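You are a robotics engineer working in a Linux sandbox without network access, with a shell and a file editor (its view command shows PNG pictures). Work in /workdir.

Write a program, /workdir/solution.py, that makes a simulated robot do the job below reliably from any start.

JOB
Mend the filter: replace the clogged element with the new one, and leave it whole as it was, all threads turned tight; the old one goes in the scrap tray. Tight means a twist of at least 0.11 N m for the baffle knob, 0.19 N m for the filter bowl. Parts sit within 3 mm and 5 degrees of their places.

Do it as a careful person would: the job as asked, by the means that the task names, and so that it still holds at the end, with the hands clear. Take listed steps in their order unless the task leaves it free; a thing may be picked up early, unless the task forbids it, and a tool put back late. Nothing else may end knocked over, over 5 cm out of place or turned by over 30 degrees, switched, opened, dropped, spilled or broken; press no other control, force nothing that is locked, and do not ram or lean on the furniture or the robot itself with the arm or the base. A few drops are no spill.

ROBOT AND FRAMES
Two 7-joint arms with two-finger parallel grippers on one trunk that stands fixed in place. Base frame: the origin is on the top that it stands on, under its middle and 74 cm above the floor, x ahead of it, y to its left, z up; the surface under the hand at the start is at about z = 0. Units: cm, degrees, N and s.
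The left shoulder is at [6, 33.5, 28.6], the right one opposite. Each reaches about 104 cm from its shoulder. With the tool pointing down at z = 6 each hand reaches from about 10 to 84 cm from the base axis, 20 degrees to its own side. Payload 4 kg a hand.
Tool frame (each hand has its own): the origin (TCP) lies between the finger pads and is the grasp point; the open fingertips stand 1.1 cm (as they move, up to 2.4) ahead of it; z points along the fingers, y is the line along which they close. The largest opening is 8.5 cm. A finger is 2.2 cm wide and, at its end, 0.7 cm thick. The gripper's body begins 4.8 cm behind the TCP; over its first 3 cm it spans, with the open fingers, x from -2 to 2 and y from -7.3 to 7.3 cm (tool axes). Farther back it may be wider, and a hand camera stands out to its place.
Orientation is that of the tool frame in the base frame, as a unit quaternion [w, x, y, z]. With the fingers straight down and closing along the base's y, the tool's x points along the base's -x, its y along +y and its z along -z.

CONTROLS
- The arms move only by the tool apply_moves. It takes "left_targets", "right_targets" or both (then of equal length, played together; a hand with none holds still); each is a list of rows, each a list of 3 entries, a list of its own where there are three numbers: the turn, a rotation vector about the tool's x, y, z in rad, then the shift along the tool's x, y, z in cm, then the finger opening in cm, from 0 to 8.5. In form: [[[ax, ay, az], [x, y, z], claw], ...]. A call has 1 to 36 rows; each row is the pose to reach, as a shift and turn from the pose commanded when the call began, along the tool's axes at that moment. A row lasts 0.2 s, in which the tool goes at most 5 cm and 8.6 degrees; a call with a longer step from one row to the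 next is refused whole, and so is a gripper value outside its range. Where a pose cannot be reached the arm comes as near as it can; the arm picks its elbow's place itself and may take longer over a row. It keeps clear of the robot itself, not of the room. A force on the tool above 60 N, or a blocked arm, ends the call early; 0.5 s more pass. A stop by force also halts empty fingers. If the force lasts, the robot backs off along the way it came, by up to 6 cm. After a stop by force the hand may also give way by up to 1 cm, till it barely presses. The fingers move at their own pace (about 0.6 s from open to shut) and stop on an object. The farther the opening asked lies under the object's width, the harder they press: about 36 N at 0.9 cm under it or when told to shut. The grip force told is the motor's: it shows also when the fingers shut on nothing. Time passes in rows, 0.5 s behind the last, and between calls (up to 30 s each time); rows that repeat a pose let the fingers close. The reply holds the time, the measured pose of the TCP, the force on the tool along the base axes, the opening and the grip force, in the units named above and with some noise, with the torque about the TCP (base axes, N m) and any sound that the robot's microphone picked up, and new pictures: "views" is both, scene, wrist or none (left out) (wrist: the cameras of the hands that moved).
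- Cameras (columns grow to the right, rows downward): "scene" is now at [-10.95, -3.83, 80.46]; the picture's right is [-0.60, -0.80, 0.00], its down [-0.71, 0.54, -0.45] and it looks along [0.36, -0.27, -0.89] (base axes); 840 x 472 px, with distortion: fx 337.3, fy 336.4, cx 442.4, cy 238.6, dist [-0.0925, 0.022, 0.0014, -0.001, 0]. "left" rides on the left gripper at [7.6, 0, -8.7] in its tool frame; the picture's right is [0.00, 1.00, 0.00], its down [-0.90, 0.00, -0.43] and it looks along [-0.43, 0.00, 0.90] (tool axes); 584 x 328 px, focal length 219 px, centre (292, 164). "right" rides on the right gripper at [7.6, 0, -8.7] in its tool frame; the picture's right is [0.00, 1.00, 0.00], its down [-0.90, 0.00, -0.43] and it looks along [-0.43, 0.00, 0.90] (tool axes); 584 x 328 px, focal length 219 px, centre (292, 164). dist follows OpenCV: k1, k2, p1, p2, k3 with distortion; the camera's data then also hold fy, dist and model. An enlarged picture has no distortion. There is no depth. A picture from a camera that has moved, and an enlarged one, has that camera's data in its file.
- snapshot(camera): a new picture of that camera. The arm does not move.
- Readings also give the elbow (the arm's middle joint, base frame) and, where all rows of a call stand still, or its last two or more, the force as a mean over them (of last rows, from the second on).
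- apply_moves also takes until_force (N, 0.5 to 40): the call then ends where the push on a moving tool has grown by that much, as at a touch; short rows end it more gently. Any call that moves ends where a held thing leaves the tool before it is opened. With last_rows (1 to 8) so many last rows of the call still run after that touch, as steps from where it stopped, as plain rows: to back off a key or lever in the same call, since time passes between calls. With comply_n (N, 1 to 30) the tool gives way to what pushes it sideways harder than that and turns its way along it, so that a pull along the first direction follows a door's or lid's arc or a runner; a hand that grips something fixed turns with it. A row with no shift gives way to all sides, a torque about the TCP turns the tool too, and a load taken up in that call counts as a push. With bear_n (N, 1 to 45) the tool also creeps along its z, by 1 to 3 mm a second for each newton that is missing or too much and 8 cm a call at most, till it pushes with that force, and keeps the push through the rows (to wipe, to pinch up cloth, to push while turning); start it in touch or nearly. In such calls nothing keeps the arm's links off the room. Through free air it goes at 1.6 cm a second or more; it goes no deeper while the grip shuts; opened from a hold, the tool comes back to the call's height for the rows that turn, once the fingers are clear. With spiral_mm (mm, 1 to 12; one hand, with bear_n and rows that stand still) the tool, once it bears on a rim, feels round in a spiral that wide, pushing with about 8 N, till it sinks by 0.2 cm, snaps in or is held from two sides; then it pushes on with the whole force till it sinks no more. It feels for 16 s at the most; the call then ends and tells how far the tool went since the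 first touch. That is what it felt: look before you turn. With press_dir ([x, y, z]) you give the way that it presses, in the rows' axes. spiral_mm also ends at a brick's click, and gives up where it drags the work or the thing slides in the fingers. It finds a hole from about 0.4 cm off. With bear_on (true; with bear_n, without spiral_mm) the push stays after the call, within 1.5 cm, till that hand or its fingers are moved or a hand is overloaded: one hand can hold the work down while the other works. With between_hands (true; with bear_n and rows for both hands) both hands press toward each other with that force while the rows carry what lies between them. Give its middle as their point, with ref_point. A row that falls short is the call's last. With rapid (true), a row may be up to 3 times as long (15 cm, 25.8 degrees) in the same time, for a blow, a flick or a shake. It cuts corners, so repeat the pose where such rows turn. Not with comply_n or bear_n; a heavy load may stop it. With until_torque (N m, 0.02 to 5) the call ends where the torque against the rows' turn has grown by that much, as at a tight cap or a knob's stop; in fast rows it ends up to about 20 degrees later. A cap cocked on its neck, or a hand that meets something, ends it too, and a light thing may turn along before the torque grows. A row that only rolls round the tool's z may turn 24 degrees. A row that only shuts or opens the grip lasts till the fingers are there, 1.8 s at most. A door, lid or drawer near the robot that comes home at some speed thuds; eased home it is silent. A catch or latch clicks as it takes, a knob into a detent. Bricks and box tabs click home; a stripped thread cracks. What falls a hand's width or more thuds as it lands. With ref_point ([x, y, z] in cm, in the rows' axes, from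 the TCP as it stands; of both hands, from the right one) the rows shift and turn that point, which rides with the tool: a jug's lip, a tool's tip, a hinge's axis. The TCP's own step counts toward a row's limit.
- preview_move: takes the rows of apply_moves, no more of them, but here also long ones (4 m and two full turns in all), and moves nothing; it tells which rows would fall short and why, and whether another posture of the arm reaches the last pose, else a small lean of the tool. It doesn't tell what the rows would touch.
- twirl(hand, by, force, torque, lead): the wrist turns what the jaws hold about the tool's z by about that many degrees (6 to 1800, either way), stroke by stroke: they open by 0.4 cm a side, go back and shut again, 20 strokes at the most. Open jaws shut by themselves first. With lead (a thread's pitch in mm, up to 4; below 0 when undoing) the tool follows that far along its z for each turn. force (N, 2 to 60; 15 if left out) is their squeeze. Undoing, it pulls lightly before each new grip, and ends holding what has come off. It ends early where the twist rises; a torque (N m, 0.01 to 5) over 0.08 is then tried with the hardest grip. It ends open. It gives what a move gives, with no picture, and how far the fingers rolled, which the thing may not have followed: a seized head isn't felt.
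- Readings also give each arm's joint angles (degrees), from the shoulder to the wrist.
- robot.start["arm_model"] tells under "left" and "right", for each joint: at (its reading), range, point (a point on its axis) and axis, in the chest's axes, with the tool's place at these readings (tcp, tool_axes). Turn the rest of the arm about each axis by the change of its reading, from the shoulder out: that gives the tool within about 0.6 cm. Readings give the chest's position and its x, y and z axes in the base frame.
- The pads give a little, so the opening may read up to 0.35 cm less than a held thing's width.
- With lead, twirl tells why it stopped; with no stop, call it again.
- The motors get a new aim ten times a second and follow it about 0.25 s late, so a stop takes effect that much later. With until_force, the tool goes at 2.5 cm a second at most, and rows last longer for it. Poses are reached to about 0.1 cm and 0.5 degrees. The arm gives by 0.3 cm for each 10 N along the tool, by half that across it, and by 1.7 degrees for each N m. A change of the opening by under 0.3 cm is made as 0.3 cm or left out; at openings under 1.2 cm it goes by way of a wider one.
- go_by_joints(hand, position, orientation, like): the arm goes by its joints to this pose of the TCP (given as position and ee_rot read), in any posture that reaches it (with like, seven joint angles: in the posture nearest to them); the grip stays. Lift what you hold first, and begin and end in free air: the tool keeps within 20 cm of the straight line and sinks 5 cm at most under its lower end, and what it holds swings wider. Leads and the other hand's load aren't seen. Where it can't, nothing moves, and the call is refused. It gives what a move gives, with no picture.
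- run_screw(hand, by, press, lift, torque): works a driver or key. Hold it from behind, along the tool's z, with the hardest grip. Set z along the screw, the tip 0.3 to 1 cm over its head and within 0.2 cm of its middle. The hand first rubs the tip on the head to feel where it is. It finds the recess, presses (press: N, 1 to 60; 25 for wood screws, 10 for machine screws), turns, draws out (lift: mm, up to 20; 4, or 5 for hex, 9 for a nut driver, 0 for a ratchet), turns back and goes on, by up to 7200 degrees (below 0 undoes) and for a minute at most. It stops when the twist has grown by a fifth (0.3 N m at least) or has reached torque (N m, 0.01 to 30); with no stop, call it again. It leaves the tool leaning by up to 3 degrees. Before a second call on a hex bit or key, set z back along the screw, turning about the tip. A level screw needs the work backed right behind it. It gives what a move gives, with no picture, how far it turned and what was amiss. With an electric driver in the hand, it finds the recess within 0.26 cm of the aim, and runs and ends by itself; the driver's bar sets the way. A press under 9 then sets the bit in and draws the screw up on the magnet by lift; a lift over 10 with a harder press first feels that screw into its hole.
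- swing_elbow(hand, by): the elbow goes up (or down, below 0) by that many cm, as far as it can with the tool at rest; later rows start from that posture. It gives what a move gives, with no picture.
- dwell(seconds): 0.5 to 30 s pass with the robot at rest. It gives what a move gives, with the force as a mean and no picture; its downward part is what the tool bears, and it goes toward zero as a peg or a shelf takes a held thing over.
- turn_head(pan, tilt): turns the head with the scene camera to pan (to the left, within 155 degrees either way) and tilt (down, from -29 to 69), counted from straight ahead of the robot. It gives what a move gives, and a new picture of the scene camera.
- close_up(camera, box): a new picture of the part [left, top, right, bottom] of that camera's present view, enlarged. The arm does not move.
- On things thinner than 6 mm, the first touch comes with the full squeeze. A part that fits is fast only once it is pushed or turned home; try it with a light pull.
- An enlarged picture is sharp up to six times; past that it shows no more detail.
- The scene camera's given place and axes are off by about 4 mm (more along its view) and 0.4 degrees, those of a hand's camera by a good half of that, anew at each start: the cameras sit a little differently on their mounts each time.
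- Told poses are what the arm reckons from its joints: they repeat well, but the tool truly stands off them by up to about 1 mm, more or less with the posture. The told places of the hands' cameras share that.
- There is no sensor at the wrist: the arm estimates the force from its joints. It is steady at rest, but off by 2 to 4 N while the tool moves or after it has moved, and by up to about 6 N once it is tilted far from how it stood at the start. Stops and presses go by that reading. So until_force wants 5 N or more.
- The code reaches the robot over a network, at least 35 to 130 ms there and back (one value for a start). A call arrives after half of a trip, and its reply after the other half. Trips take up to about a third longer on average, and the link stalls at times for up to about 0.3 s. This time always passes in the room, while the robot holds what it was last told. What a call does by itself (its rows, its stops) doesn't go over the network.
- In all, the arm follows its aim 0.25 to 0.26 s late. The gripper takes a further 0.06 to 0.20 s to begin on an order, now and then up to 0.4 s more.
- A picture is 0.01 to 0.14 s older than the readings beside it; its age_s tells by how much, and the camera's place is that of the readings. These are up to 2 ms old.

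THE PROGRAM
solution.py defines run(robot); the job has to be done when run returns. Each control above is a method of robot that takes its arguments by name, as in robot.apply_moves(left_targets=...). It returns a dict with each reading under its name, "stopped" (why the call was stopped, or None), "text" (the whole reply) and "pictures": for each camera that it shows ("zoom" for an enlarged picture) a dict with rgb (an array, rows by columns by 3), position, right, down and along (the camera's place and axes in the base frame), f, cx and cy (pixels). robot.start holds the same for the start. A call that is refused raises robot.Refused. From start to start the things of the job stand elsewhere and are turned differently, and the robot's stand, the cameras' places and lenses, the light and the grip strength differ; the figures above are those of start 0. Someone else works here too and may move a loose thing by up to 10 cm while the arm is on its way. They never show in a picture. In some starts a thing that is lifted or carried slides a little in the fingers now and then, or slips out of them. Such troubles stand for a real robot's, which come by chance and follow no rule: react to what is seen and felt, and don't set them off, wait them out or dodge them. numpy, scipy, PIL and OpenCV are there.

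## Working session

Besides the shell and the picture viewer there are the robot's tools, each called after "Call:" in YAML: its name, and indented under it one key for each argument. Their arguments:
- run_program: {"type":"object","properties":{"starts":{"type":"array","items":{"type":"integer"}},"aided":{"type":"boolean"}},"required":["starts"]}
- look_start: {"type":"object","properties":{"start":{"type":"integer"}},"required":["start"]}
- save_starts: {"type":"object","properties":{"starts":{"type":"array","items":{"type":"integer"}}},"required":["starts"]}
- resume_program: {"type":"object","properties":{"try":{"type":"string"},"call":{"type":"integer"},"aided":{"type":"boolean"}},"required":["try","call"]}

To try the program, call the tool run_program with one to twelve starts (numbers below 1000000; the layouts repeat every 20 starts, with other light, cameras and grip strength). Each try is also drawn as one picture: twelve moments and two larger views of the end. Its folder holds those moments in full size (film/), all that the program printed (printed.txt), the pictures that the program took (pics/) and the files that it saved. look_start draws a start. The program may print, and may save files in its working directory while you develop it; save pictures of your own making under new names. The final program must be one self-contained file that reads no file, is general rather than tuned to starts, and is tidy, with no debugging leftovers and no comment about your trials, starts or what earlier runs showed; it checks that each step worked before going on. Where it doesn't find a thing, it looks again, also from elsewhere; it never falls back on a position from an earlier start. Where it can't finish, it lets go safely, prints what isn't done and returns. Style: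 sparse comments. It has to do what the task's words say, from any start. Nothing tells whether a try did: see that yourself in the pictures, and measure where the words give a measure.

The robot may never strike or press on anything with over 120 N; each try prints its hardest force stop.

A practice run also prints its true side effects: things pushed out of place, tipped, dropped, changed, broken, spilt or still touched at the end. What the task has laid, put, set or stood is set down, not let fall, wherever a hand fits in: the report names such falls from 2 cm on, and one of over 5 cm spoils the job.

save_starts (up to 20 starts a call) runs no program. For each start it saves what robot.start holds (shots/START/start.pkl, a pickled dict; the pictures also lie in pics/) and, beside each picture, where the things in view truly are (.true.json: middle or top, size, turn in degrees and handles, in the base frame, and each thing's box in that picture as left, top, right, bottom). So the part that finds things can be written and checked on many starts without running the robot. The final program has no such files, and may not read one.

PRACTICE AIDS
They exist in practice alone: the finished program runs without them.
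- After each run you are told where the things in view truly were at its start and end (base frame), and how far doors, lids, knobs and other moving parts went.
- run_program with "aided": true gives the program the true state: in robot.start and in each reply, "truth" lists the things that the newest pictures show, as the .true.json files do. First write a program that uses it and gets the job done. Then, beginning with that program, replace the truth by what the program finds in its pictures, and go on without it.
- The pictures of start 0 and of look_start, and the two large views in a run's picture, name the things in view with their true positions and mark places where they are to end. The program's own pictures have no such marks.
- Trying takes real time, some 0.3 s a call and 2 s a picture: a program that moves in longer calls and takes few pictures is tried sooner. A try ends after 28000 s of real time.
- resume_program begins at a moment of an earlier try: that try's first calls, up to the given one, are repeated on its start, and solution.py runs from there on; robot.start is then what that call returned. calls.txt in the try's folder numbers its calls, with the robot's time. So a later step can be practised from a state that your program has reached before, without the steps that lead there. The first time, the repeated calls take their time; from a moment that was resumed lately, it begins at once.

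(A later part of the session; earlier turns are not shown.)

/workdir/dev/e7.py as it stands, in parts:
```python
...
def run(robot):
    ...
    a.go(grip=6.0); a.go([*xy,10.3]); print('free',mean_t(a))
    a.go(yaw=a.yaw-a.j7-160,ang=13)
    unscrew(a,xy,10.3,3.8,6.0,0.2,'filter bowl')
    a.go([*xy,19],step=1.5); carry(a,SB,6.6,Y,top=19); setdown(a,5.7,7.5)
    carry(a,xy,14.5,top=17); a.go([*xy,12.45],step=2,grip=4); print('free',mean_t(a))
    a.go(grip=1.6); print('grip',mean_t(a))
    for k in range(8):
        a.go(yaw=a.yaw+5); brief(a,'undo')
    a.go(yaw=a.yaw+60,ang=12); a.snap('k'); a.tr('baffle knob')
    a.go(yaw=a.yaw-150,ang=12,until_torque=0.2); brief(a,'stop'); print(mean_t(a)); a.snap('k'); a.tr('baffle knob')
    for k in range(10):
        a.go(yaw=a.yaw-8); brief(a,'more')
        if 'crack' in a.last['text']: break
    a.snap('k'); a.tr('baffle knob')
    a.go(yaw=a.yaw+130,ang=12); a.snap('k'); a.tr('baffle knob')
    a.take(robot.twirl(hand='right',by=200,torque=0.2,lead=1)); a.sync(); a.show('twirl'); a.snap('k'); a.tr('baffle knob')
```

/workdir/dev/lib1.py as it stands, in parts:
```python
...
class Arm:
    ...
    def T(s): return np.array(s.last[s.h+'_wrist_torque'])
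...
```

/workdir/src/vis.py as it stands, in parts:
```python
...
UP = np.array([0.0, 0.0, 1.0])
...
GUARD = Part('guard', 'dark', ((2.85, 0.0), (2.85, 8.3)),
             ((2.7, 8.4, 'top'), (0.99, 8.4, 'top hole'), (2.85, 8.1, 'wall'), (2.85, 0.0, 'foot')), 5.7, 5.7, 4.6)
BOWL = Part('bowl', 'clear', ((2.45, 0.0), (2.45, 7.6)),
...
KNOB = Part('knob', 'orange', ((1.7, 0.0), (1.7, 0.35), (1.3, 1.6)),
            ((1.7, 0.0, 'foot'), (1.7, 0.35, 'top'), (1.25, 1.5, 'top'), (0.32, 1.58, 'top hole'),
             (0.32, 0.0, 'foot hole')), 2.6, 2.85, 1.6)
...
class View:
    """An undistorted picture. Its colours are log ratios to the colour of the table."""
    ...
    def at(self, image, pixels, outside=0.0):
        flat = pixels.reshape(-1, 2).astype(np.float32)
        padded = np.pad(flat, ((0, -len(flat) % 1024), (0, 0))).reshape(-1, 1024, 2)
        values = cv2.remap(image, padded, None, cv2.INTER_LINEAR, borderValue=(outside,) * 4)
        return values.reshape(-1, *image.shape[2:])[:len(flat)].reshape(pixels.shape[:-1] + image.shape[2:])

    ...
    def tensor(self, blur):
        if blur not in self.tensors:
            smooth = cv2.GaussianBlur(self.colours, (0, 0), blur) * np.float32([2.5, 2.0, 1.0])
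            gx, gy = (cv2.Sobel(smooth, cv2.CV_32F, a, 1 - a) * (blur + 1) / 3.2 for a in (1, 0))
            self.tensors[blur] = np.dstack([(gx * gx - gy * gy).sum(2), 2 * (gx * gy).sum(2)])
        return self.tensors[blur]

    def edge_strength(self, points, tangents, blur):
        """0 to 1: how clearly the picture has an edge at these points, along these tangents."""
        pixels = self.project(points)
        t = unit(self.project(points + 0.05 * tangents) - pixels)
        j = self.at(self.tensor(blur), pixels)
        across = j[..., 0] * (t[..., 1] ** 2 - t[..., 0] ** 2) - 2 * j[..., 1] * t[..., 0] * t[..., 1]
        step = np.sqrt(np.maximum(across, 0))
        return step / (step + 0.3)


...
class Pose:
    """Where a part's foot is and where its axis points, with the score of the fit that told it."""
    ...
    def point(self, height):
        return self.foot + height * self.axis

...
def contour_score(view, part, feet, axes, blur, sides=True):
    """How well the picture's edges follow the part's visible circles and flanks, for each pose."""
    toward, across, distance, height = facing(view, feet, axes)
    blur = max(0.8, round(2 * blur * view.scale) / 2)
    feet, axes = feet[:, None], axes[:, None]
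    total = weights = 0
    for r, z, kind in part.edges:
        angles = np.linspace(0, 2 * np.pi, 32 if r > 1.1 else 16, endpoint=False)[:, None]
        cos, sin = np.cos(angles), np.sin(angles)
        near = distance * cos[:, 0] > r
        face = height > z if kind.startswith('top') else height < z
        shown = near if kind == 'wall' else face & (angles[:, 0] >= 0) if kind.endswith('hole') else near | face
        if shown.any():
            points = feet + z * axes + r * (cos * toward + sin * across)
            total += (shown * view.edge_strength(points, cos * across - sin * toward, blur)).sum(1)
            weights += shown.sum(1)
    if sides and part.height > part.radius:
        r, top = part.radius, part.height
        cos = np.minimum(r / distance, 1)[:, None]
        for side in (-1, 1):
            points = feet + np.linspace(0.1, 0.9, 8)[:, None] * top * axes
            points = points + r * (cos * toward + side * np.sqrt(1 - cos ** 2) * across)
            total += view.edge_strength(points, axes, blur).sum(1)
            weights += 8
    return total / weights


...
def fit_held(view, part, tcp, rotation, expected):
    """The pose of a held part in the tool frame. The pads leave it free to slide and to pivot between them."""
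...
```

```bash
cd /workdir && python3 - <<'E'
s=open('/workdir/src/vis.py').read()
s=s.replace("    blur = max(0.8, round(2 * blur * view.scale) / 2)\n","")
s=s.replace("            total += (shown * view.edge_strength(points, cos * across - sin * toward, blur)).sum(1)","""            soft = max(blur, 0.08) if 'star' in kind else blur
            total += (shown * view.edge_strength(points, cos * across - sin * toward, soft)).sum(1)""")
s=s.replace("j = self.at(self.tensor(blur), pixels)","j = self.at(self.tensor(max(0.8, round(2 * blur * self.scale) / 2)), pixels)")
s=s.replace("(1.7, 0.35, 'top'), (1.25, 1.5, 'top')","(1.7, 0.35, 'wall'), (1.25, 1.5, 'top star')")
open('/workdir/src/vis.py','w').write(s)
E
cat > /tmp/t3.py <<'E'
import sys,time; sys.path.insert(0,'/workdir/src'); sys.path.insert(0,'/workdir/dev')
from vis import *
import pickle,glob,dataclasses
np.set_printoptions(precision=2,suppress=True,linewidth=200)
shift=pickle.load(open('/tmp/shift.pkl','rb'))
bias={3:(0.02,-0.07,0),10:(0.04,0.07,0),14:(0.06,0.05,0),18:(-0.04,-0.07,0)}
def load(s,n): return pickle.load(open(glob.glob(f'runs/008_start{s}/d{n:03d}*')[0],'rb'))
D=[]
for n in (15,16,27,28):
    for s in (3,10,14,18):
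        d=load(s,n); v=View(d['pic'],d['R']@shift[s],View(load(s,20)['pic']).table); t=[t for t in d['truth'] if t['name']=='baffle knob'][0]
        v.scale=v.f/np.linalg.norm(d['p']-v.eye); D.append((v,d,d['R'].T@(np.array(t['centre'])+bias[s]-d['p'])))
for r,z,zf in ((1.25,1.5,0.35),(1.22,1.5,0.35),(1.22,1.42,0.35),(1.18,1.55,0.35),(1.25,1.42,0.35),(1.22,1.42,0.25)):
    part=dataclasses.replace(KNOB,edges=((1.7, 0.0, 'foot'), (1.7, zf, 'wall'), (r, z, 'top star'), (0.32, 1.58, 'top hole')))
    E=[]
    for v,d,c in D:
        p=fit_held(v,part,d['p'],d['R'],Pose(np.array([0,0,part.grip_height]),-UP)); E.append([*(p.point(0.8)-c),np.degrees(np.arctan2(p.axis[0],-p.axis[2])),p.score])
    print(r,z,zf,np.mean(E,0),np.std(E,0),np.abs(E).max(0))
E
python3 /tmp/t3.py
```

```text
1.25 1.5 0.35 [ 0.01 -0.02  0.01 -0.12  0.75] [0.11 0.04 0.11 1.22 0.03] [0.19 0.1  0.23 4.   0.8 ]
1.22 1.5 0.35 [ 0.04 -0.01 -0.03  0.22  0.75] [0.12 0.04 0.13 1.21 0.03] [0.23 0.08 0.26 3.5  0.8 ]
1.22 1.42 0.35 [ 0.06 -0.01 -0.08  0.28  0.74] [0.11 0.05 0.13 0.77 0.03] [0.25 0.1  0.32 3.   0.8 ]
1.18 1.55 0.35 [ 0.07 -0.01 -0.07  1.    0.74] [0.16 0.04 0.22 1.19 0.02] [0.34 0.11 0.49 4.   0.79]
1.25 1.42 0.35 [ 0.04 -0.02 -0.05 -0.56  0.74] [0.09 0.04 0.12 1.6  0.03] [0.22 0.1  0.32 5.5  0.8 ]
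1.22 1.42 0.25 [ 0.14 -0.02 -0.18 -0.06  0.76] [0.07 0.04 0.1  0.39 0.03] [0.25 0.09 0.35 1.   0.81]
```

```bash
cd /workdir && grep -h -E "^(pop|lift|pull)" runs/00[2-8]*/printed.txt | cut -c1-170 | head -40; grep -H -E "^pop" runs/00[78]*/printed.txt | cut -c1-40
```

```text
pull           t=8.7 p=[20.95  3.01 12.  ] yaw=0.1 z=[-0.002  0.008 -1.   ] F=[2.9, 1.3, -5.9] T=[0.03, 0.3, -0.12] w=5.64 g=29.1 q=[46.3, 28.7, -28.5, 112.6, 19.3, 43.0,
pull           t=9.9 p=[20.95  3.01 12.01] yaw=-0.0 z=[-0.002  0.006 -1.   ] F=[3.4, 3.3, -13.4] T=[-0.04, 0.28, -0.12] w=5.64 g=29.1 q=[46.4, 28.8, -28.5, 112.4, 19.4, 4
pull           t=11.0 p=[20.95  3.01 12.02] yaw=-0.0 z=[-0.002  0.004 -1.   ] F=[3.8, 4.6, -18.1] T=[-0.07, 0.24, -0.12] w=5.64 g=29.0 q=[46.4, 28.8, -28.5, 112.3, 19.3, 
pull           t=12.2 p=[21.    3.09 13.18] yaw=0.0 z=[ 0.002  0.008 -1.   ] F=[2.6, 0.1, 2.9] T=[0.24, 0.2, -0.08] w=5.64 g=29.4 q=[45.8, 27.5, -29.2, 111.7, 18.6, 44.8,
pull           t=13.3 p=[20.99  3.05 13.19] yaw=0.0 z=[ 0.002  0.014 -1.   ] F=[2.0, 2.2, -2.5] T=[0.28, 0.09, -0.11] w=5.64 g=29.5 q=[45.6, 27.4, -29.4, 112.0, 18.5, 44.
pull           t=14.4 p=[20.98  3.02 13.19] yaw=-0.0 z=[ 0.     0.016 -1.   ] F=[2.1, 3.5, -7.0] T=[0.27, -0.01, -0.08] w=5.64 g=28.5 q=[45.4, 27.3, -29.5, 112.1, 18.4, 4
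lifted         t=17.1 p=[20.98  3.11 19.19] yaw=-0.3 z=[ 0.002 -0.002 -1.   ] F=[0.7, -1.4, -1.0] T=[0.28, 0.14, -0.18] w=4.96 g=0.1 q=[43.1, 22.2, -32.5, 105.9, 14.3, 55
pull           t=15.4 p=[20.84  2.95 13.64] yaw=-0.0 z=[-0.006  0.006 -1.   ] F=[0.3, -0.2, -8.0] T=[0.37, 0.37, -0.15] w=5.64 g=29.7 q=[45.2, 27.1, -29.9, 111.4, 17.8, 4
pull           t=16.4 p=[20.84  2.95 13.65] yaw=0.1 z=[-0.008  0.006 -1.   ] F=[0.2, 3.3, -18.0] T=[0.42, 0.3, -0.14] w=5.64 g=29.1 q=[45.1, 27.0, -29.9, 111.4, 17.8, 45.
pull           t=17.3 p=[20.84  2.94 13.68] yaw=0.1 z=[-0.008  0.006 -1.   ] F=[1.0, 5.0, -24.2] T=[0.41, 0.27, -0.11] w=5.64 g=29.1 q=[45.0, 27.1, -30.0, 111.3, 17.7, 46
pull           t=18.3 p=[20.88  2.92 14.99] yaw=-0.3 z=[-0.002  0.004 -1.   ] F=[1.7, 3.5, -19.3] T=[0.15, 0.32, -0.22] w=5.64 g=30.2 q=[44.7, 25.7, -30.6, 110.3, 16.9, 4
pull           t=19.3 p=[20.88  2.92 15.3 ] yaw=-0.3 z=[-0.004  0.002 -1.   ] F=[2.0, 4.2, -18.5] T=[0.04, 0.33, -0.22] w=5.64 g=29.9 q=[44.5, 25.5, -30.7, 109.9, 16.7, 4
pull           t=20.3 p=[20.9   2.9  15.67] yaw=-0.3 z=[-0.004  0.002 -1.   ] F=[0.9, 2.5, -18.9] T=[0.29, 0.11, -0.26] w=5.64 g=29.5 q=[44.3, 25.1, -31.0, 109.6, 16.4, 4
pull           t=21.2 p=[21.05  2.84 16.95] yaw=-0.5 z=[ 0.002 -0.004 -1.   ] F=[1.5, -2.4, -1.6] T=[0.04, 0.1, -0.19] w=5.56 g=25.4 q=[44.0, 24.0, -31.4, 108.3, 15.8, 52
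pull           t=22.2 p=[21.05  2.83 17.19] yaw=-0.5 z=[ 0.002 -0.004 -1.   ] F=[1.9, -1.6, -3.6] T=[-0.21, 0.29, -0.19] w=5.56 g=24.9 q=[43.9, 23.9, -31.5, 108.0, 15.6, 
pull           t=23.1 p=[21.03  2.83 17.56] yaw=-0.3 z=[ 0.002 -0.006 -1.   ] F=[1.8, -3.6, -3.0] T=[0.0, 0.17, -0.19] w=5.56 g=24.9 q=[43.7, 23.5, -31.7, 107.6, 15.4, 53
pull           t=24.1 p=[21.04  2.85 18.01] yaw=-0.3 z=[ 0.002 -0.006 -1.   ] F=[1.9, -2.5, -2.5] T=[-0.17, 0.21, -0.21] w=5.56 g=24.1 q=[43.5, 23.2, -31.9, 107.2, 15.1, 
pull           t=25.1 p=[20.99  2.85 18.4 ] yaw=-0.3 z=[ 0.002 -0.006 -1.   ] F=[2.2, -2.5, -3.4] T=[-0.1, 0.18, -0.19] w=5.56 g=24.5 q=[43.4, 22.8, -32.1, 106.9, 14.8, 5
pull           t=26.1 p=[20.98  2.85 18.82] yaw=-0.3 z=[ 0.002 -0.006 -1.   ] F=[2.6, -5.3, -3.4] T=[-0.02, 0.25, -0.13] w=5.56 g=25.0 q=[43.2, 22.5, -32.3, 106.4, 14.5, 
pull           t=27.0 p=[20.99  2.85 19.22] yaw=-0.3 z=[-0.    -0.006 -1.   ] F=[4.1, -4.3, -2.6] T=[-0.05, 0.46, -0.12] w=5.56 g=24.9 q=[43.0, 22.1, -32.5, 106.1, 14.2, 
pull           t=28.0 p=[21.01  2.85 19.58] yaw=-0.3 z=[-0.    -0.006 -1.   ] F=[3.2, -2.6, -2.0] T=[-0.34, 0.41, -0.11] w=5.56 g=24.7 q=[42.8, 21.8, -32.6, 105.7, 14.0, 
pull           t=28.9 p=[21.02  2.85 19.98] yaw=-0.3 z=[ 0.002 -0.006 -1.   ] F=[3.4, -3.6, -2.6] T=[-0.12, 0.44, -0.11] w=5.56 g=24.2 q=[42.6, 21.5, -32.8, 105.3, 13.8, 
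pull           t=30.0 p=[21.05  2.85 20.51] yaw=-0.3 z=[ 0.002 -0.004 -1.   ] F=[1.5, -2.5, -2.2] T=[-0.23, 0.15, -0.11] w=5.56 g=23.5 q=[42.4, 21.0, -33.0, 104.9, 13.4, 
pull     t=7.5 p=[21.04  3.06 11.38] yaw=0.1 z=[ 0.004  0.01  -1.   ] F=[2.9, 1.2, -13.9] T=[0.6, 0.1, -0.03] w=5.64 g=45.5 stop=None
pull     t=9.1 p=[20.93  3.02 14.28] yaw=0.2 z=[-0.     0.006 -1.   ] F=[-0.8, -1.1, -3.5] T=[0.26, 0.52, -0.13] w=5.64 g=46.0 stop=None
pull     t=10.7 p=[20.9   3.04 16.79] yaw=0.1 z=[-0.     0.006 -1.   ] F=[-0.5, -0.2, -6.6] T=[0.13, 0.49, -0.33] w=5.64 g=44.6 stop=None
pull     t=13.1 p=[20.98  3.02 19.33] yaw=0.1 z=[ 0.004  0.002 -1.   ] F=[1.0, -1.2, 0.4] T=[0.23, 0.04, -0.07] w=5.64 g=45.5 stop=None
pull     t=15.4 p=[20.96  3.03 21.85] yaw=0.1 z=[ 0.002  0.002 -1.   ] F=[2.2, -1.3, -2.7] T=[0.34, 0.12, -0.11] w=5.64 g=45.1 stop=None
pop      t=31.7 p=[21.02 -1.9  12.52] e=[0.02 0.1  0.22] yaw=-150.2 l=-0.2 j7=-47.5 F=[ 0.  -5.2 -0.9] Tz=-0.11 w=5.6 g=32.2  heard: pop
lift     t=33.9 p=[21.05 -1.89 21.63] e=[0.05 0.11 0.13] yaw=-150.2 l=-0.1 j7=-41.0 F=[ 0.1 -1.1 -1.5] Tz=-0.01 w=5.6 g=32.1 
pop      t=33.0 p=[ 20.86 -11.98  12.37] e=[-0.14  0.02  0.07] yaw=-149.9 l=0.0 j7=-36.1 F=[-1.2  1.  -0.4] Tz=-0.03 w=5.6 g=35.7  heard: pop
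lift     t=35.3 p=[ 20.84 -12.01  21.55] e=[-0.16 -0.01  0.05] yaw=-149.9 l=0.0 j7=-24.3 F=[-0.9 -0.4 -0.5] Tz=-0.09 w=5.6 g=35.3 
pop      t=29.6 p=[15.99 -1.95 11.64] e=[-0.01  0.05 -0.66] yaw=-150.2 l=0.1 j7=-55.8 F=[  0.5  -3.1 -21.9] Tz=-0.01 w=5.6 g=37.7  heard: pop
lift     t=31.8 p=[16.02 -1.83 21.7 ] e=[0.02 0.17 0.2 ] yaw=-150.3 l=0.1 j7=-48.3 F=[-0.2 -2.5 -2. ] Tz=-0.02 w=5.6 g=37.4 
pop      t=29.4 p=[20.89 -7.   12.43] e=[-0.11  0.    0.13] yaw=-149.9 l=-0.0 j7=-42.5 F=[-0.8 -4.  -0.9] Tz=-0.09 w=5.61 g=28.4  heard: pop
lift     t=31.6 p=[20.94 -6.95 21.63] e=[-0.06  0.05  0.13] yaw=-149.9 l=0.0 j7=-34.1 F=[ 1.  -2.2 -1.7] Tz=-0.01 w=5.61 g=28.9 
runs/008_start10/printed.txt:pop      t=
runs/008_start14/printed.txt:pop      t=
runs/008_start18/printed.txt:pop      t=
runs/008_start3/printed.txt:pop      t=2
```

```bash
cd /workdir && python3 - <<'E'
import pickle,numpy as np
from PIL import Image
s=pickle.load(open('shots/0/start.pkl','rb')); m=s['arm_model']['right']
print(np.round(m['point'],1).tolist(), m['tcp'])
a=Image.open('shots/104/pics/000_scene.png').crop((380,0,840,260)).resize((920,520),Image.LANCZOS)
b=Image.open('runs/010_start4/film/03_47s.png'); print(b.size); w,h=b.size
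b=b.crop((int(w*.15),int(h*.1),int(w*.6),int(h*.7))).resize((690,520),Image.LANCZOS)
W=Image.new('RGB',(1610,520)); W.paste(a,(0,0)); W.paste(b,(920,0)); W.save('/tmp/a.png')
E
grep -h -i -A3 "preview" runs/00*/printed.txt | head -10 | cut -c1-400; grep -h "reach" runs/00*/printed.txt | cut -c1-500 | sort | uniq | head -8
```

```text
[[6.0, -33.0, -12.8], [5.7, -33.4, 0.0], [14.0, -39.9, 18.2], [22.3, -45.3, 36.8], [38.9, -32.7, 36.5], [47.5, -26.5, 36.2], [47.5, -26.4, 19.5]] [47.49, -26.44, 5.29]
(640, 400)
(12, -1.5) -135 every row is in reach
(12, -1.5) -180 every row is in reach
(12, -1.5) -180 row 1, 2 (row 1: joint 6, 7 at its end ; short by 22.5 cm and 65.0 degrees; another posture of the arm reaches the last pose)
(12, -1.5) -225 every row is in reach
(12, -1.5) -225 row 1, 2 (row 1: joint 6, 7 at its end ; short by 24.1 cm and 113.0 degrees; another posture of the arm reaches the last pose)
(12, -1.5) -90 every row is in reach
(22, 25) -135 every row is in reach
(22, 25) -135 row 2 (row 2: joint 4, 7 at its end ; short by 9.8 cm and 0.0 degrees; no clear posture reaches the last pose from here; it does with the tool turned by [11.0, 11.0, 0.0] degrees about the base axes)
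```

View /tmp/a.png

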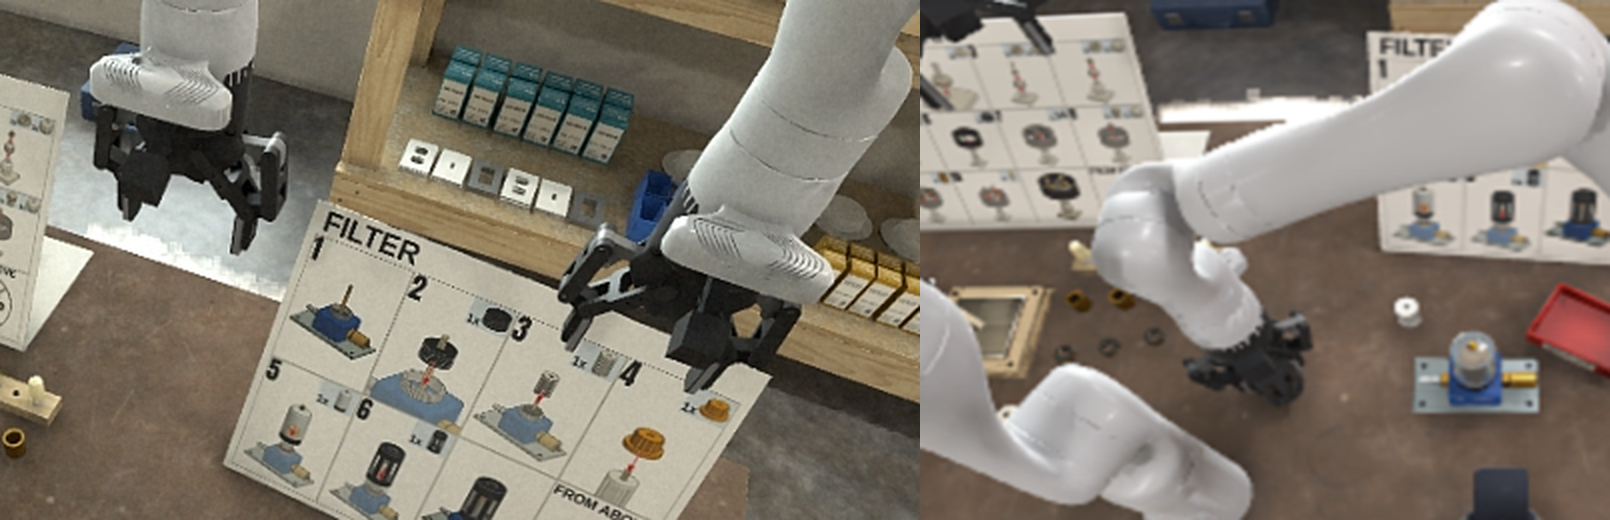

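```bash
cd /workdir; ls; ls dev src; wc -l src/* dev/*; cat src/vis.py
```

```text
dev
pics
runs
shots
solution.py
src
start0
dev:
e1.py
e2.py
e3.py
e4.py
e5.py
e6.py
e6f.py
e7.py
e8.py
lib0.py
lib1.py
pk.py
sheet.py

src:
vis.py
  307 src/vis.py
   19 dev/e1.py
    7 dev/e2.py
   19 dev/e3.py
   27 dev/e4.py
   29 dev/e5.py
  126 dev/e6.py
   49 dev/e6f.py
   56 dev/e7.py
   20 dev/e8.py
   52 dev/lib0.py
   75 dev/lib1.py
   12 dev/pk.py
   10 dev/sheet.py
  808 total
"""Replace the clogged element of a compressed-air filter. Units: cm, degrees, N, N m."""
from dataclasses import dataclass
from itertools import product

import cv2
import numpy as np
from scipy.spatial.transform import Rotation

UP = np.array([0.0, 0.0, 1.0])


@dataclass(frozen=True)
class Part:
    """A solid of revolution. Circles are (radius, height above its foot)."""
    name: str
    colour: str
    hull: tuple
    edges: tuple        # (radius, height, kind): rim of a top or foot, hole in one, line on the wall
    width: float        # where the fingers hold it
    grip_height: float  # of the TCP
    squeeze: float      # opening asked

    @property
    def radius(self):
        return max(r for r, _ in self.hull)

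    @property
    def height(self):
        return max(z for _, z in self.hull)


GUARD = Part('guard', 'dark', ((2.85, 0.0), (2.85, 8.3)),
             ((2.7, 8.4, 'top'), (0.99, 8.4, 'top hole'), (2.85, 8.1, 'wall'), (2.85, 0.0, 'foot')), 5.7, 5.7, 4.6)
BOWL = Part('bowl', 'clear', ((2.45, 0.0), (2.45, 7.6)),
            ((2.3, 7.68, 'top'), (0.27, 9.17, 'top hole'), (2.45, 7.3, 'wall'), (2.45, 0.0, 'foot')), 4.9, 5.7, 3.8)
KNOB = Part('knob', 'orange', ((1.7, 0.0), (1.7, 0.35), (1.3, 1.6)),
            ((1.7, 0.0, 'foot'), (1.7, 0.35, 'wall'), (1.25, 1.5, 'top star'), (0.32, 1.58, 'top hole'),
             (0.32, 0.0, 'foot hole')), 2.6, 2.85, 1.6)
ELEMENT_EDGES = ((1.4, 3.6, 'top'), (0.35, 3.6, 'top hole'), (1.4, 0.0, 'foot'), (0.35, 0.0, 'foot hole'))
OLD = Part('clogged element', 'brown', ((1.4, 0.0), (1.4, 3.6)), ELEMENT_EDGES, 2.8, 3.8, 2.5)
NEW = Part('new element', 'white', ((1.4, 0.0), (1.4, 3.6)), ELEMENT_EDGES, 2.8, 3.8, 2.5)
SEAT = {GUARD: 4.6, BOWL: 4.6, KNOB: 9.6, OLD: 6.0, NEW: 6.0}  # height of each foot in the whole filter
TRAY_SIZE = np.array([12.0, 9.0, 2.8])


def unit(v):
    return v / (np.linalg.norm(v, axis=-1, keepdims=True) + 1e-9)


def dot(a, b):
    return (a * b).sum(-1, keepdims=True)


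def ramp(value, low, high):
    return np.clip((value - low) / (high - low), 0, 1)


def grid(*axes):
    return np.stack(np.meshgrid(*axes, indexing='ij'), -1).reshape(-1, len(axes))


class View:
    """An undistorted picture. Its colours are log ratios to the colour of the table."""

    def __init__(self, picture, shift=0.0, table=None):
        self.eye = np.array(picture['position'], float) + shift
        self.axes = np.array([picture['right'], picture['down'], picture['along']], float)
        self.f = picture['f']
        self.centre = np.array([picture['cx'], picture['cy']]) - 0.5
        log = np.log(cv2.GaussianBlur(np.asarray(picture['rgb'], np.float32), (0, 0), 0.8) + 6)
        self.colours = np.dstack([log[..., 0] - log[..., 1], log[..., 1] - log[..., 2], log.mean(2)])
        if table is None:
            table = np.nanmedian(self.sample(self.colours, grid(np.arange(10, 38), np.arange(-24, 25), [0]), np.nan), 0)
        self.table = np.asarray(table, np.float32)
        self.colours -= self.table
        self.scale = 1.0  # pixels per cm at the thing looked at
        self.masks, self.tensors = {}, {}

    def project(self, points):
        local = (points - self.eye) @ self.axes.T
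        return self.centre + self.f * local[..., :2] / np.maximum(local[..., 2:], 0.5)

    def at(self, image, pixels, outside=0.0):
        flat = pixels.reshape(-1, 2).astype(np.float32)
        padded = np.pad(flat, ((0, -len(flat) % 1024), (0, 0))).reshape(-1, 1024, 2)
        values = cv2.remap(image, padded, None, cv2.INTER_LINEAR, borderValue=(outside,) * 4)
        return values.reshape(-1, *image.shape[2:])[:len(flat)].reshape(pixels.shape[:-1] + image.shape[2:])

    def sample(self, image, points, outside=0.0):
        return self.at(image, self.project(points), outside)

    def mask(self, colour):
        """0 to 1 for each pixel: how well it has this colour."""
        if not self.masks:
            self.masks = {name: mask.astype(np.float32) for name, mask in self.classify().items()}
        return self.masks[colour]

    def classify(self):
        red, yellow, light = np.moveaxis(cv2.GaussianBlur(self.colours, (0, 0), 0.8), 2, 0)
        cool = -(red + yellow)
        blue = ramp(cool, 0.65, 0.9)
        grey = ramp(cool, 0.12, 0.24) * (1 - blue)
        table = ramp(np.hypot(red, 0.8 * yellow), 0.16, 0.09) * ramp(light, 0.8, 0.6) * ramp(light, -1.3, -0.9)
        return {
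            'table': table,
            'blue': blue,
            'red': ramp(red, 0.18, 0.3) * ramp(yellow, 0.25, 0.1),
            'orange': ramp(yellow, 0.25, 0.45),
            'white': grey * ramp(light, -0.5, 0.4),
            'dark': grey * ramp(light, 0.55, 0.3),
            'clear': ramp(cool, 0.06, 0.18) * (1 - blue) * ramp(light, -0.7, -0.3) * ramp(light, 0.95, 0.7),
            'brown': np.maximum(ramp(yellow, 0.06, 0.14) * ramp(yellow, 0.6, 0.4), ramp(light, -0.4, -0.7) * (1 - grey)),
        }

    def tensor(self, blur):
        if blur not in self.tensors:
            smooth = cv2.GaussianBlur(self.colours, (0, 0), blur) * np.float32([2.5, 2.0, 1.0])
            gx, gy = (cv2.Sobel(smooth, cv2.CV_32F, a, 1 - a) * (blur + 1) / 3.2 for a in (1, 0))
            self.tensors[blur] = np.dstack([(gx * gx - gy * gy).sum(2), 2 * (gx * gy).sum(2)])
        return self.tensors[blur]

    def edge_strength(self, points, tangents, blur):
        """0 to 1: how clearly the picture has an edge at these points, along these tangents."""
        pixels = self.project(points)
        t = unit(self.project(points + 0.05 * tangents) - pixels)
        j = self.at(self.tensor(max(0.8, round(2 * blur * self.scale) / 2)), pixels)
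        across = j[..., 0] * (t[..., 1] ** 2 - t[..., 0] ** 2) - 2 * j[..., 1] * t[..., 0] * t[..., 1]
        step = np.sqrt(np.maximum(across, 0))
        return step / (step + 0.3)


@dataclass
class Pose:
    """Where a part's foot is and where its axis points, with the score of the fit that told it."""
    foot: np.ndarray
    axis: np.ndarray
    score: float = 0.0

    def point(self, height):
        return self.foot + height * self.axis

    @property
    def tilt(self):
        return np.degrees(np.arccos(np.clip(self.axis[2], -1, 1)))


def facing(view, feet, axes):
    """For each pose: the radial direction toward the camera, the one across it, the camera's range and height."""
    sight = view.eye - feet
    height = dot(sight, axes)
    radial = sight - height * axes + 1e-4
    toward = unit(radial)
    return toward[:, None], np.cross(axes, toward)[:, None], dot(radial, toward), height


def contour_score(view, part, feet, axes, blur, sides=True):
    """How well the picture's edges follow the part's visible circles and flanks, for each pose."""
    toward, across, distance, height = facing(view, feet, axes)
    feet, axes = feet[:, None], axes[:, None]
    total = weights = 0
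    for r, z, kind in part.edges:
        angles = np.linspace(0, 2 * np.pi, 32 if r > 1.1 else 16, endpoint=False)[:, None]
        cos, sin = np.cos(angles), np.sin(angles)
        near = distance * cos[:, 0] > r
        face = height > z if kind.startswith('top') else height < z
        shown = near if kind == 'wall' else face & (angles[:, 0] >= 0) if kind.endswith('hole') else near | face
        if shown.any():
            points = feet + z * axes + r * (cos * toward + sin * across)
            soft = max(blur, 0.08) if 'star' in kind else blur
            total += (shown * view.edge_strength(points, cos * across - sin * toward, soft)).sum(1)
            weights += shown.sum(1)
    if sides and part.height > part.radius:
        r, top = part.radius, part.height
        cos = np.minimum(r / distance, 1)[:, None]
        for side in (-1, 1):
            points = feet + np.linspace(0.1, 0.9, 8)[:, None] * top * axes
            points = points + r * (cos * toward + side * np.sqrt(1 - cos ** 2) * across)
            total += view.edge_strength(points, axes, blur).sum(1)
            weights += 8
    return total / weights


def silhouette(view, part, feet, axes, margin):
    """Points round the outline of the part, grown by the margin, for each pose."""
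    toward, across, _, height = facing(view, feet, axes)
    arc = np.radians(np.linspace(-75, 75, 7))
    angles = np.r_[arc, np.full(4, np.pi / 2), arc + np.pi, np.full(4, -np.pi / 2)][:, None]
    share = np.r_[np.zeros(7), np.linspace(0.1, 0.9, 4), np.ones(7), np.linspace(0.1, 0.9, 4)]
    share = np.where(height > part.height / 2, share, 1 - share)[..., None]
    r = part.hull[0][0] + share * (part.hull[-1][0] - part.hull[0][0]) + margin
    z = share * (part.height + 2 * margin) - margin
    return feet[:, None] + z * axes[:, None] + r * (np.cos(angles) * toward + np.sin(angles) * across)


def patch_score(view, part, feet, axes):
    """High where the part's outline is filled with its colour and has bare table round it."""
    colour, table = view.mask(part.colour), view.mask('table')
    middle = (feet + axes * part.height / 2)[:, None]
    rim = silhouette(view, part, feet, axes, -0.25)
    inside = view.sample(colour, np.concatenate([rim, (rim + middle) / 2], 1)).mean(1)
    around = silhouette(view, part, feet, axes, 0.5)
    return inside - 0.6 * view.sample(colour, around, 0.5).mean(1) - 0.4 * (1 - view.sample(table, around, 0.5).mean(1))


def resting(part, xy, tilt, heading=0.0, floor=0.0):
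    """Feet and axes of a part whose middle is over xy and whose lowest point is on the floor."""
    tilt, heading = np.broadcast_arrays(np.radians(tilt), np.radians(heading), xy[:, 0])[:2]
    axes = np.stack([np.sin(tilt) * np.cos(heading), np.sin(tilt) * np.sin(heading), np.cos(tilt)], 1)
    z = floor + np.max([r * np.sin(tilt) - h * np.cos(tilt) for r, h in part.hull], 0)
    return np.c_[xy - axes[:, :2] * part.height / 2, z], axes


def narrow(score, start, spans, steps, blurs=(0.1, 0.06, 0.035, 0.035), leads=4):
    """Grid search that follows up its best leads, finer and on a sharper picture in each round."""
    def search(middle, spans, steps, blur):
        trials = middle + grid(*[np.arange(-round(s / d), round(s / d) + 1) * d for s, d in zip(spans, steps)])
        return trials, np.concatenate([score(chunk, blur) for chunk in np.array_split(trials, 1 + len(trials) // 2000)])
    steps = np.array(steps, float)
    coarse, values = search(np.array(start, float), spans, steps, blurs[0])
    results = []
    for _ in range(leads):
        best = coarse[values.argmax()]
        values[(np.abs(coarse - best) < 2.5 * steps).all(1)] = -np.inf
        for k, blur in enumerate(blurs[1:], 1):
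            trials, scores = search(best, 2 * steps / 2 ** k, steps / 2 ** k, blur)
            best = trials[scores.argmax()]
        results.append((best, scores.max()))
    return max(results, key=lambda result: result[1])


def find_patches(view, part, area, tilts, count=3):
    """The likeliest places of a loose part among the given points of the table."""
    found = []
    for tilt in tilts:
        lying = 0 < tilt < 180
        middle = resting(part, np.zeros((1, 2)), tilt)
        level = (middle[0] + middle[1] * part.height / 2)[0, 2]
        near = view.sample(view.mask(part.colour), np.c_[area, np.full(len(area), level)]) > 0.3
        for heading in range(0, 180, 20) if lying else [0] if near.any() else []:
            if near.any():
                feet, axes = resting(part, area[near], tilt, heading)
                scores = patch_score(view, part, feet, axes) - 0.04 * lying
                found += [Pose(feet[i], axes[i], scores[i]) for i in np.flatnonzero(scores > 0.25)]
    found.sort(key=lambda pose: -pose.score)
    distinct = []
    for pose in found:
        if all(np.linalg.norm(pose.point(part.height / 2) - other.point(part.height / 2)) > 4 for other in distinct):
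            distinct.append(pose)
            if len(distinct) == count:
                break
    return distinct


def fit_upright(view, part, foot, span):
    def score(xy, blur):
        return contour_score(view, part, np.c_[xy, np.full(len(xy), foot[2])], np.tile(UP, (len(xy), 1)), blur)
    xy, value = narrow(score, foot[:2], (span, span), (0.08, 0.08))
    return Pose(np.r_[xy, foot[2]], UP, value)


def fit_held(view, part, tcp, rotation, expected):
    """The pose of a held part in the tool frame. The pads leave it free to slide and to pivot between them."""
    def poses(q):
        lean = np.radians(q[:, 3])
        axes = np.c_[np.sin(lean), 0 * lean, -np.cos(lean)]
        return q[:, :3] - part.height * axes, axes

    def score(q, blur):
        feet, axes = poses(q)
        change = np.abs(q - start + [0, 0, 1, 0]) @ [0.02, 0, 0.005, 0.003]
        return contour_score(view, part, tcp + feet @ rotation.T, axes @ rotation.T, blur, sides=False) - change
    top = expected.point(part.height) * [1, 0, 1] + [0, 0, 1.0]
    start = np.r_[top, np.degrees(np.arctan2(expected.axis[0], -expected.axis[2]))]
    q, value = narrow(score, start, (0.9, 0, 2.0, 16), (0.09, 0.06, 0.12, 4))
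    feet, axes = poses(q[None])
    return Pose(feet[0], axes[0], value)


def find_tray(view, area):
    """The scrap tray's middle, heading and score."""
    red = view.mask('red')
    edge = np.array([(x, y) for x in np.linspace(-1, 1, 7) for y in np.linspace(-1, 1, 5) if max(abs(x), abs(y)) == 1])

    def score(q, _):
        turn = np.exp(1j * np.radians(q[:, 2:]))
        values = []
        for margin, z in product((-0.6, 0.6), (0.2, TRAY_SIZE[2])):
            xy = q[:, :1] + 1j * q[:, 1:2] + turn * ((edge * (TRAY_SIZE[:2] / 2 + margin)) @ [1, 1j])
            values.append(view.sample(red, np.stack([xy.real, xy.imag, np.full(xy.shape, z)], -1)))
        return (values[0] + values[1]).mean(1) / 2 - np.minimum(values[2], values[3]).mean(1)
    near = area[view.sample(red, np.c_[area, np.full(len(area), 1.5)]) > 0.5]
    if not len(near):
        return np.zeros(2), 0.0, 0.0
    trials = np.concatenate([np.c_[near[::2], np.full(len(near[::2]), a)] for a in range(0, 180, 12)])
    q, value = narrow(score, trials[score(trials, 0).argmax()], (1.5, 1.5, 12), (0.3, 0.3, 3), (0, 0))
    return q[:2], q[2], value


def find_filter(view, area):
    """The filter's axis and a score: a dark guard with a brass drain, on a blue head, on the table."""
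    def share(colour, r, z):
        angles = np.linspace(0, 2 * np.pi, 16, endpoint=False)
        ring = np.c_[r * np.cos(angles), r * np.sin(angles), np.full(16, z)]
        return view.sample(view.mask(colour), np.c_[area, np.zeros(len(area))][:, None] + ring).mean(1)
    scores = share('dark', 2.0, SEAT[GUARD] + GUARD.height) * share('table', 10, 0) * ramp(share('blue', 3.2, 3.5), 0, 0.3)
    scores *= 0.5 + share('orange', 0.2, SEAT[BOWL] + 8.8) / 2
    return area[scores.argmax()], scores.max()
```

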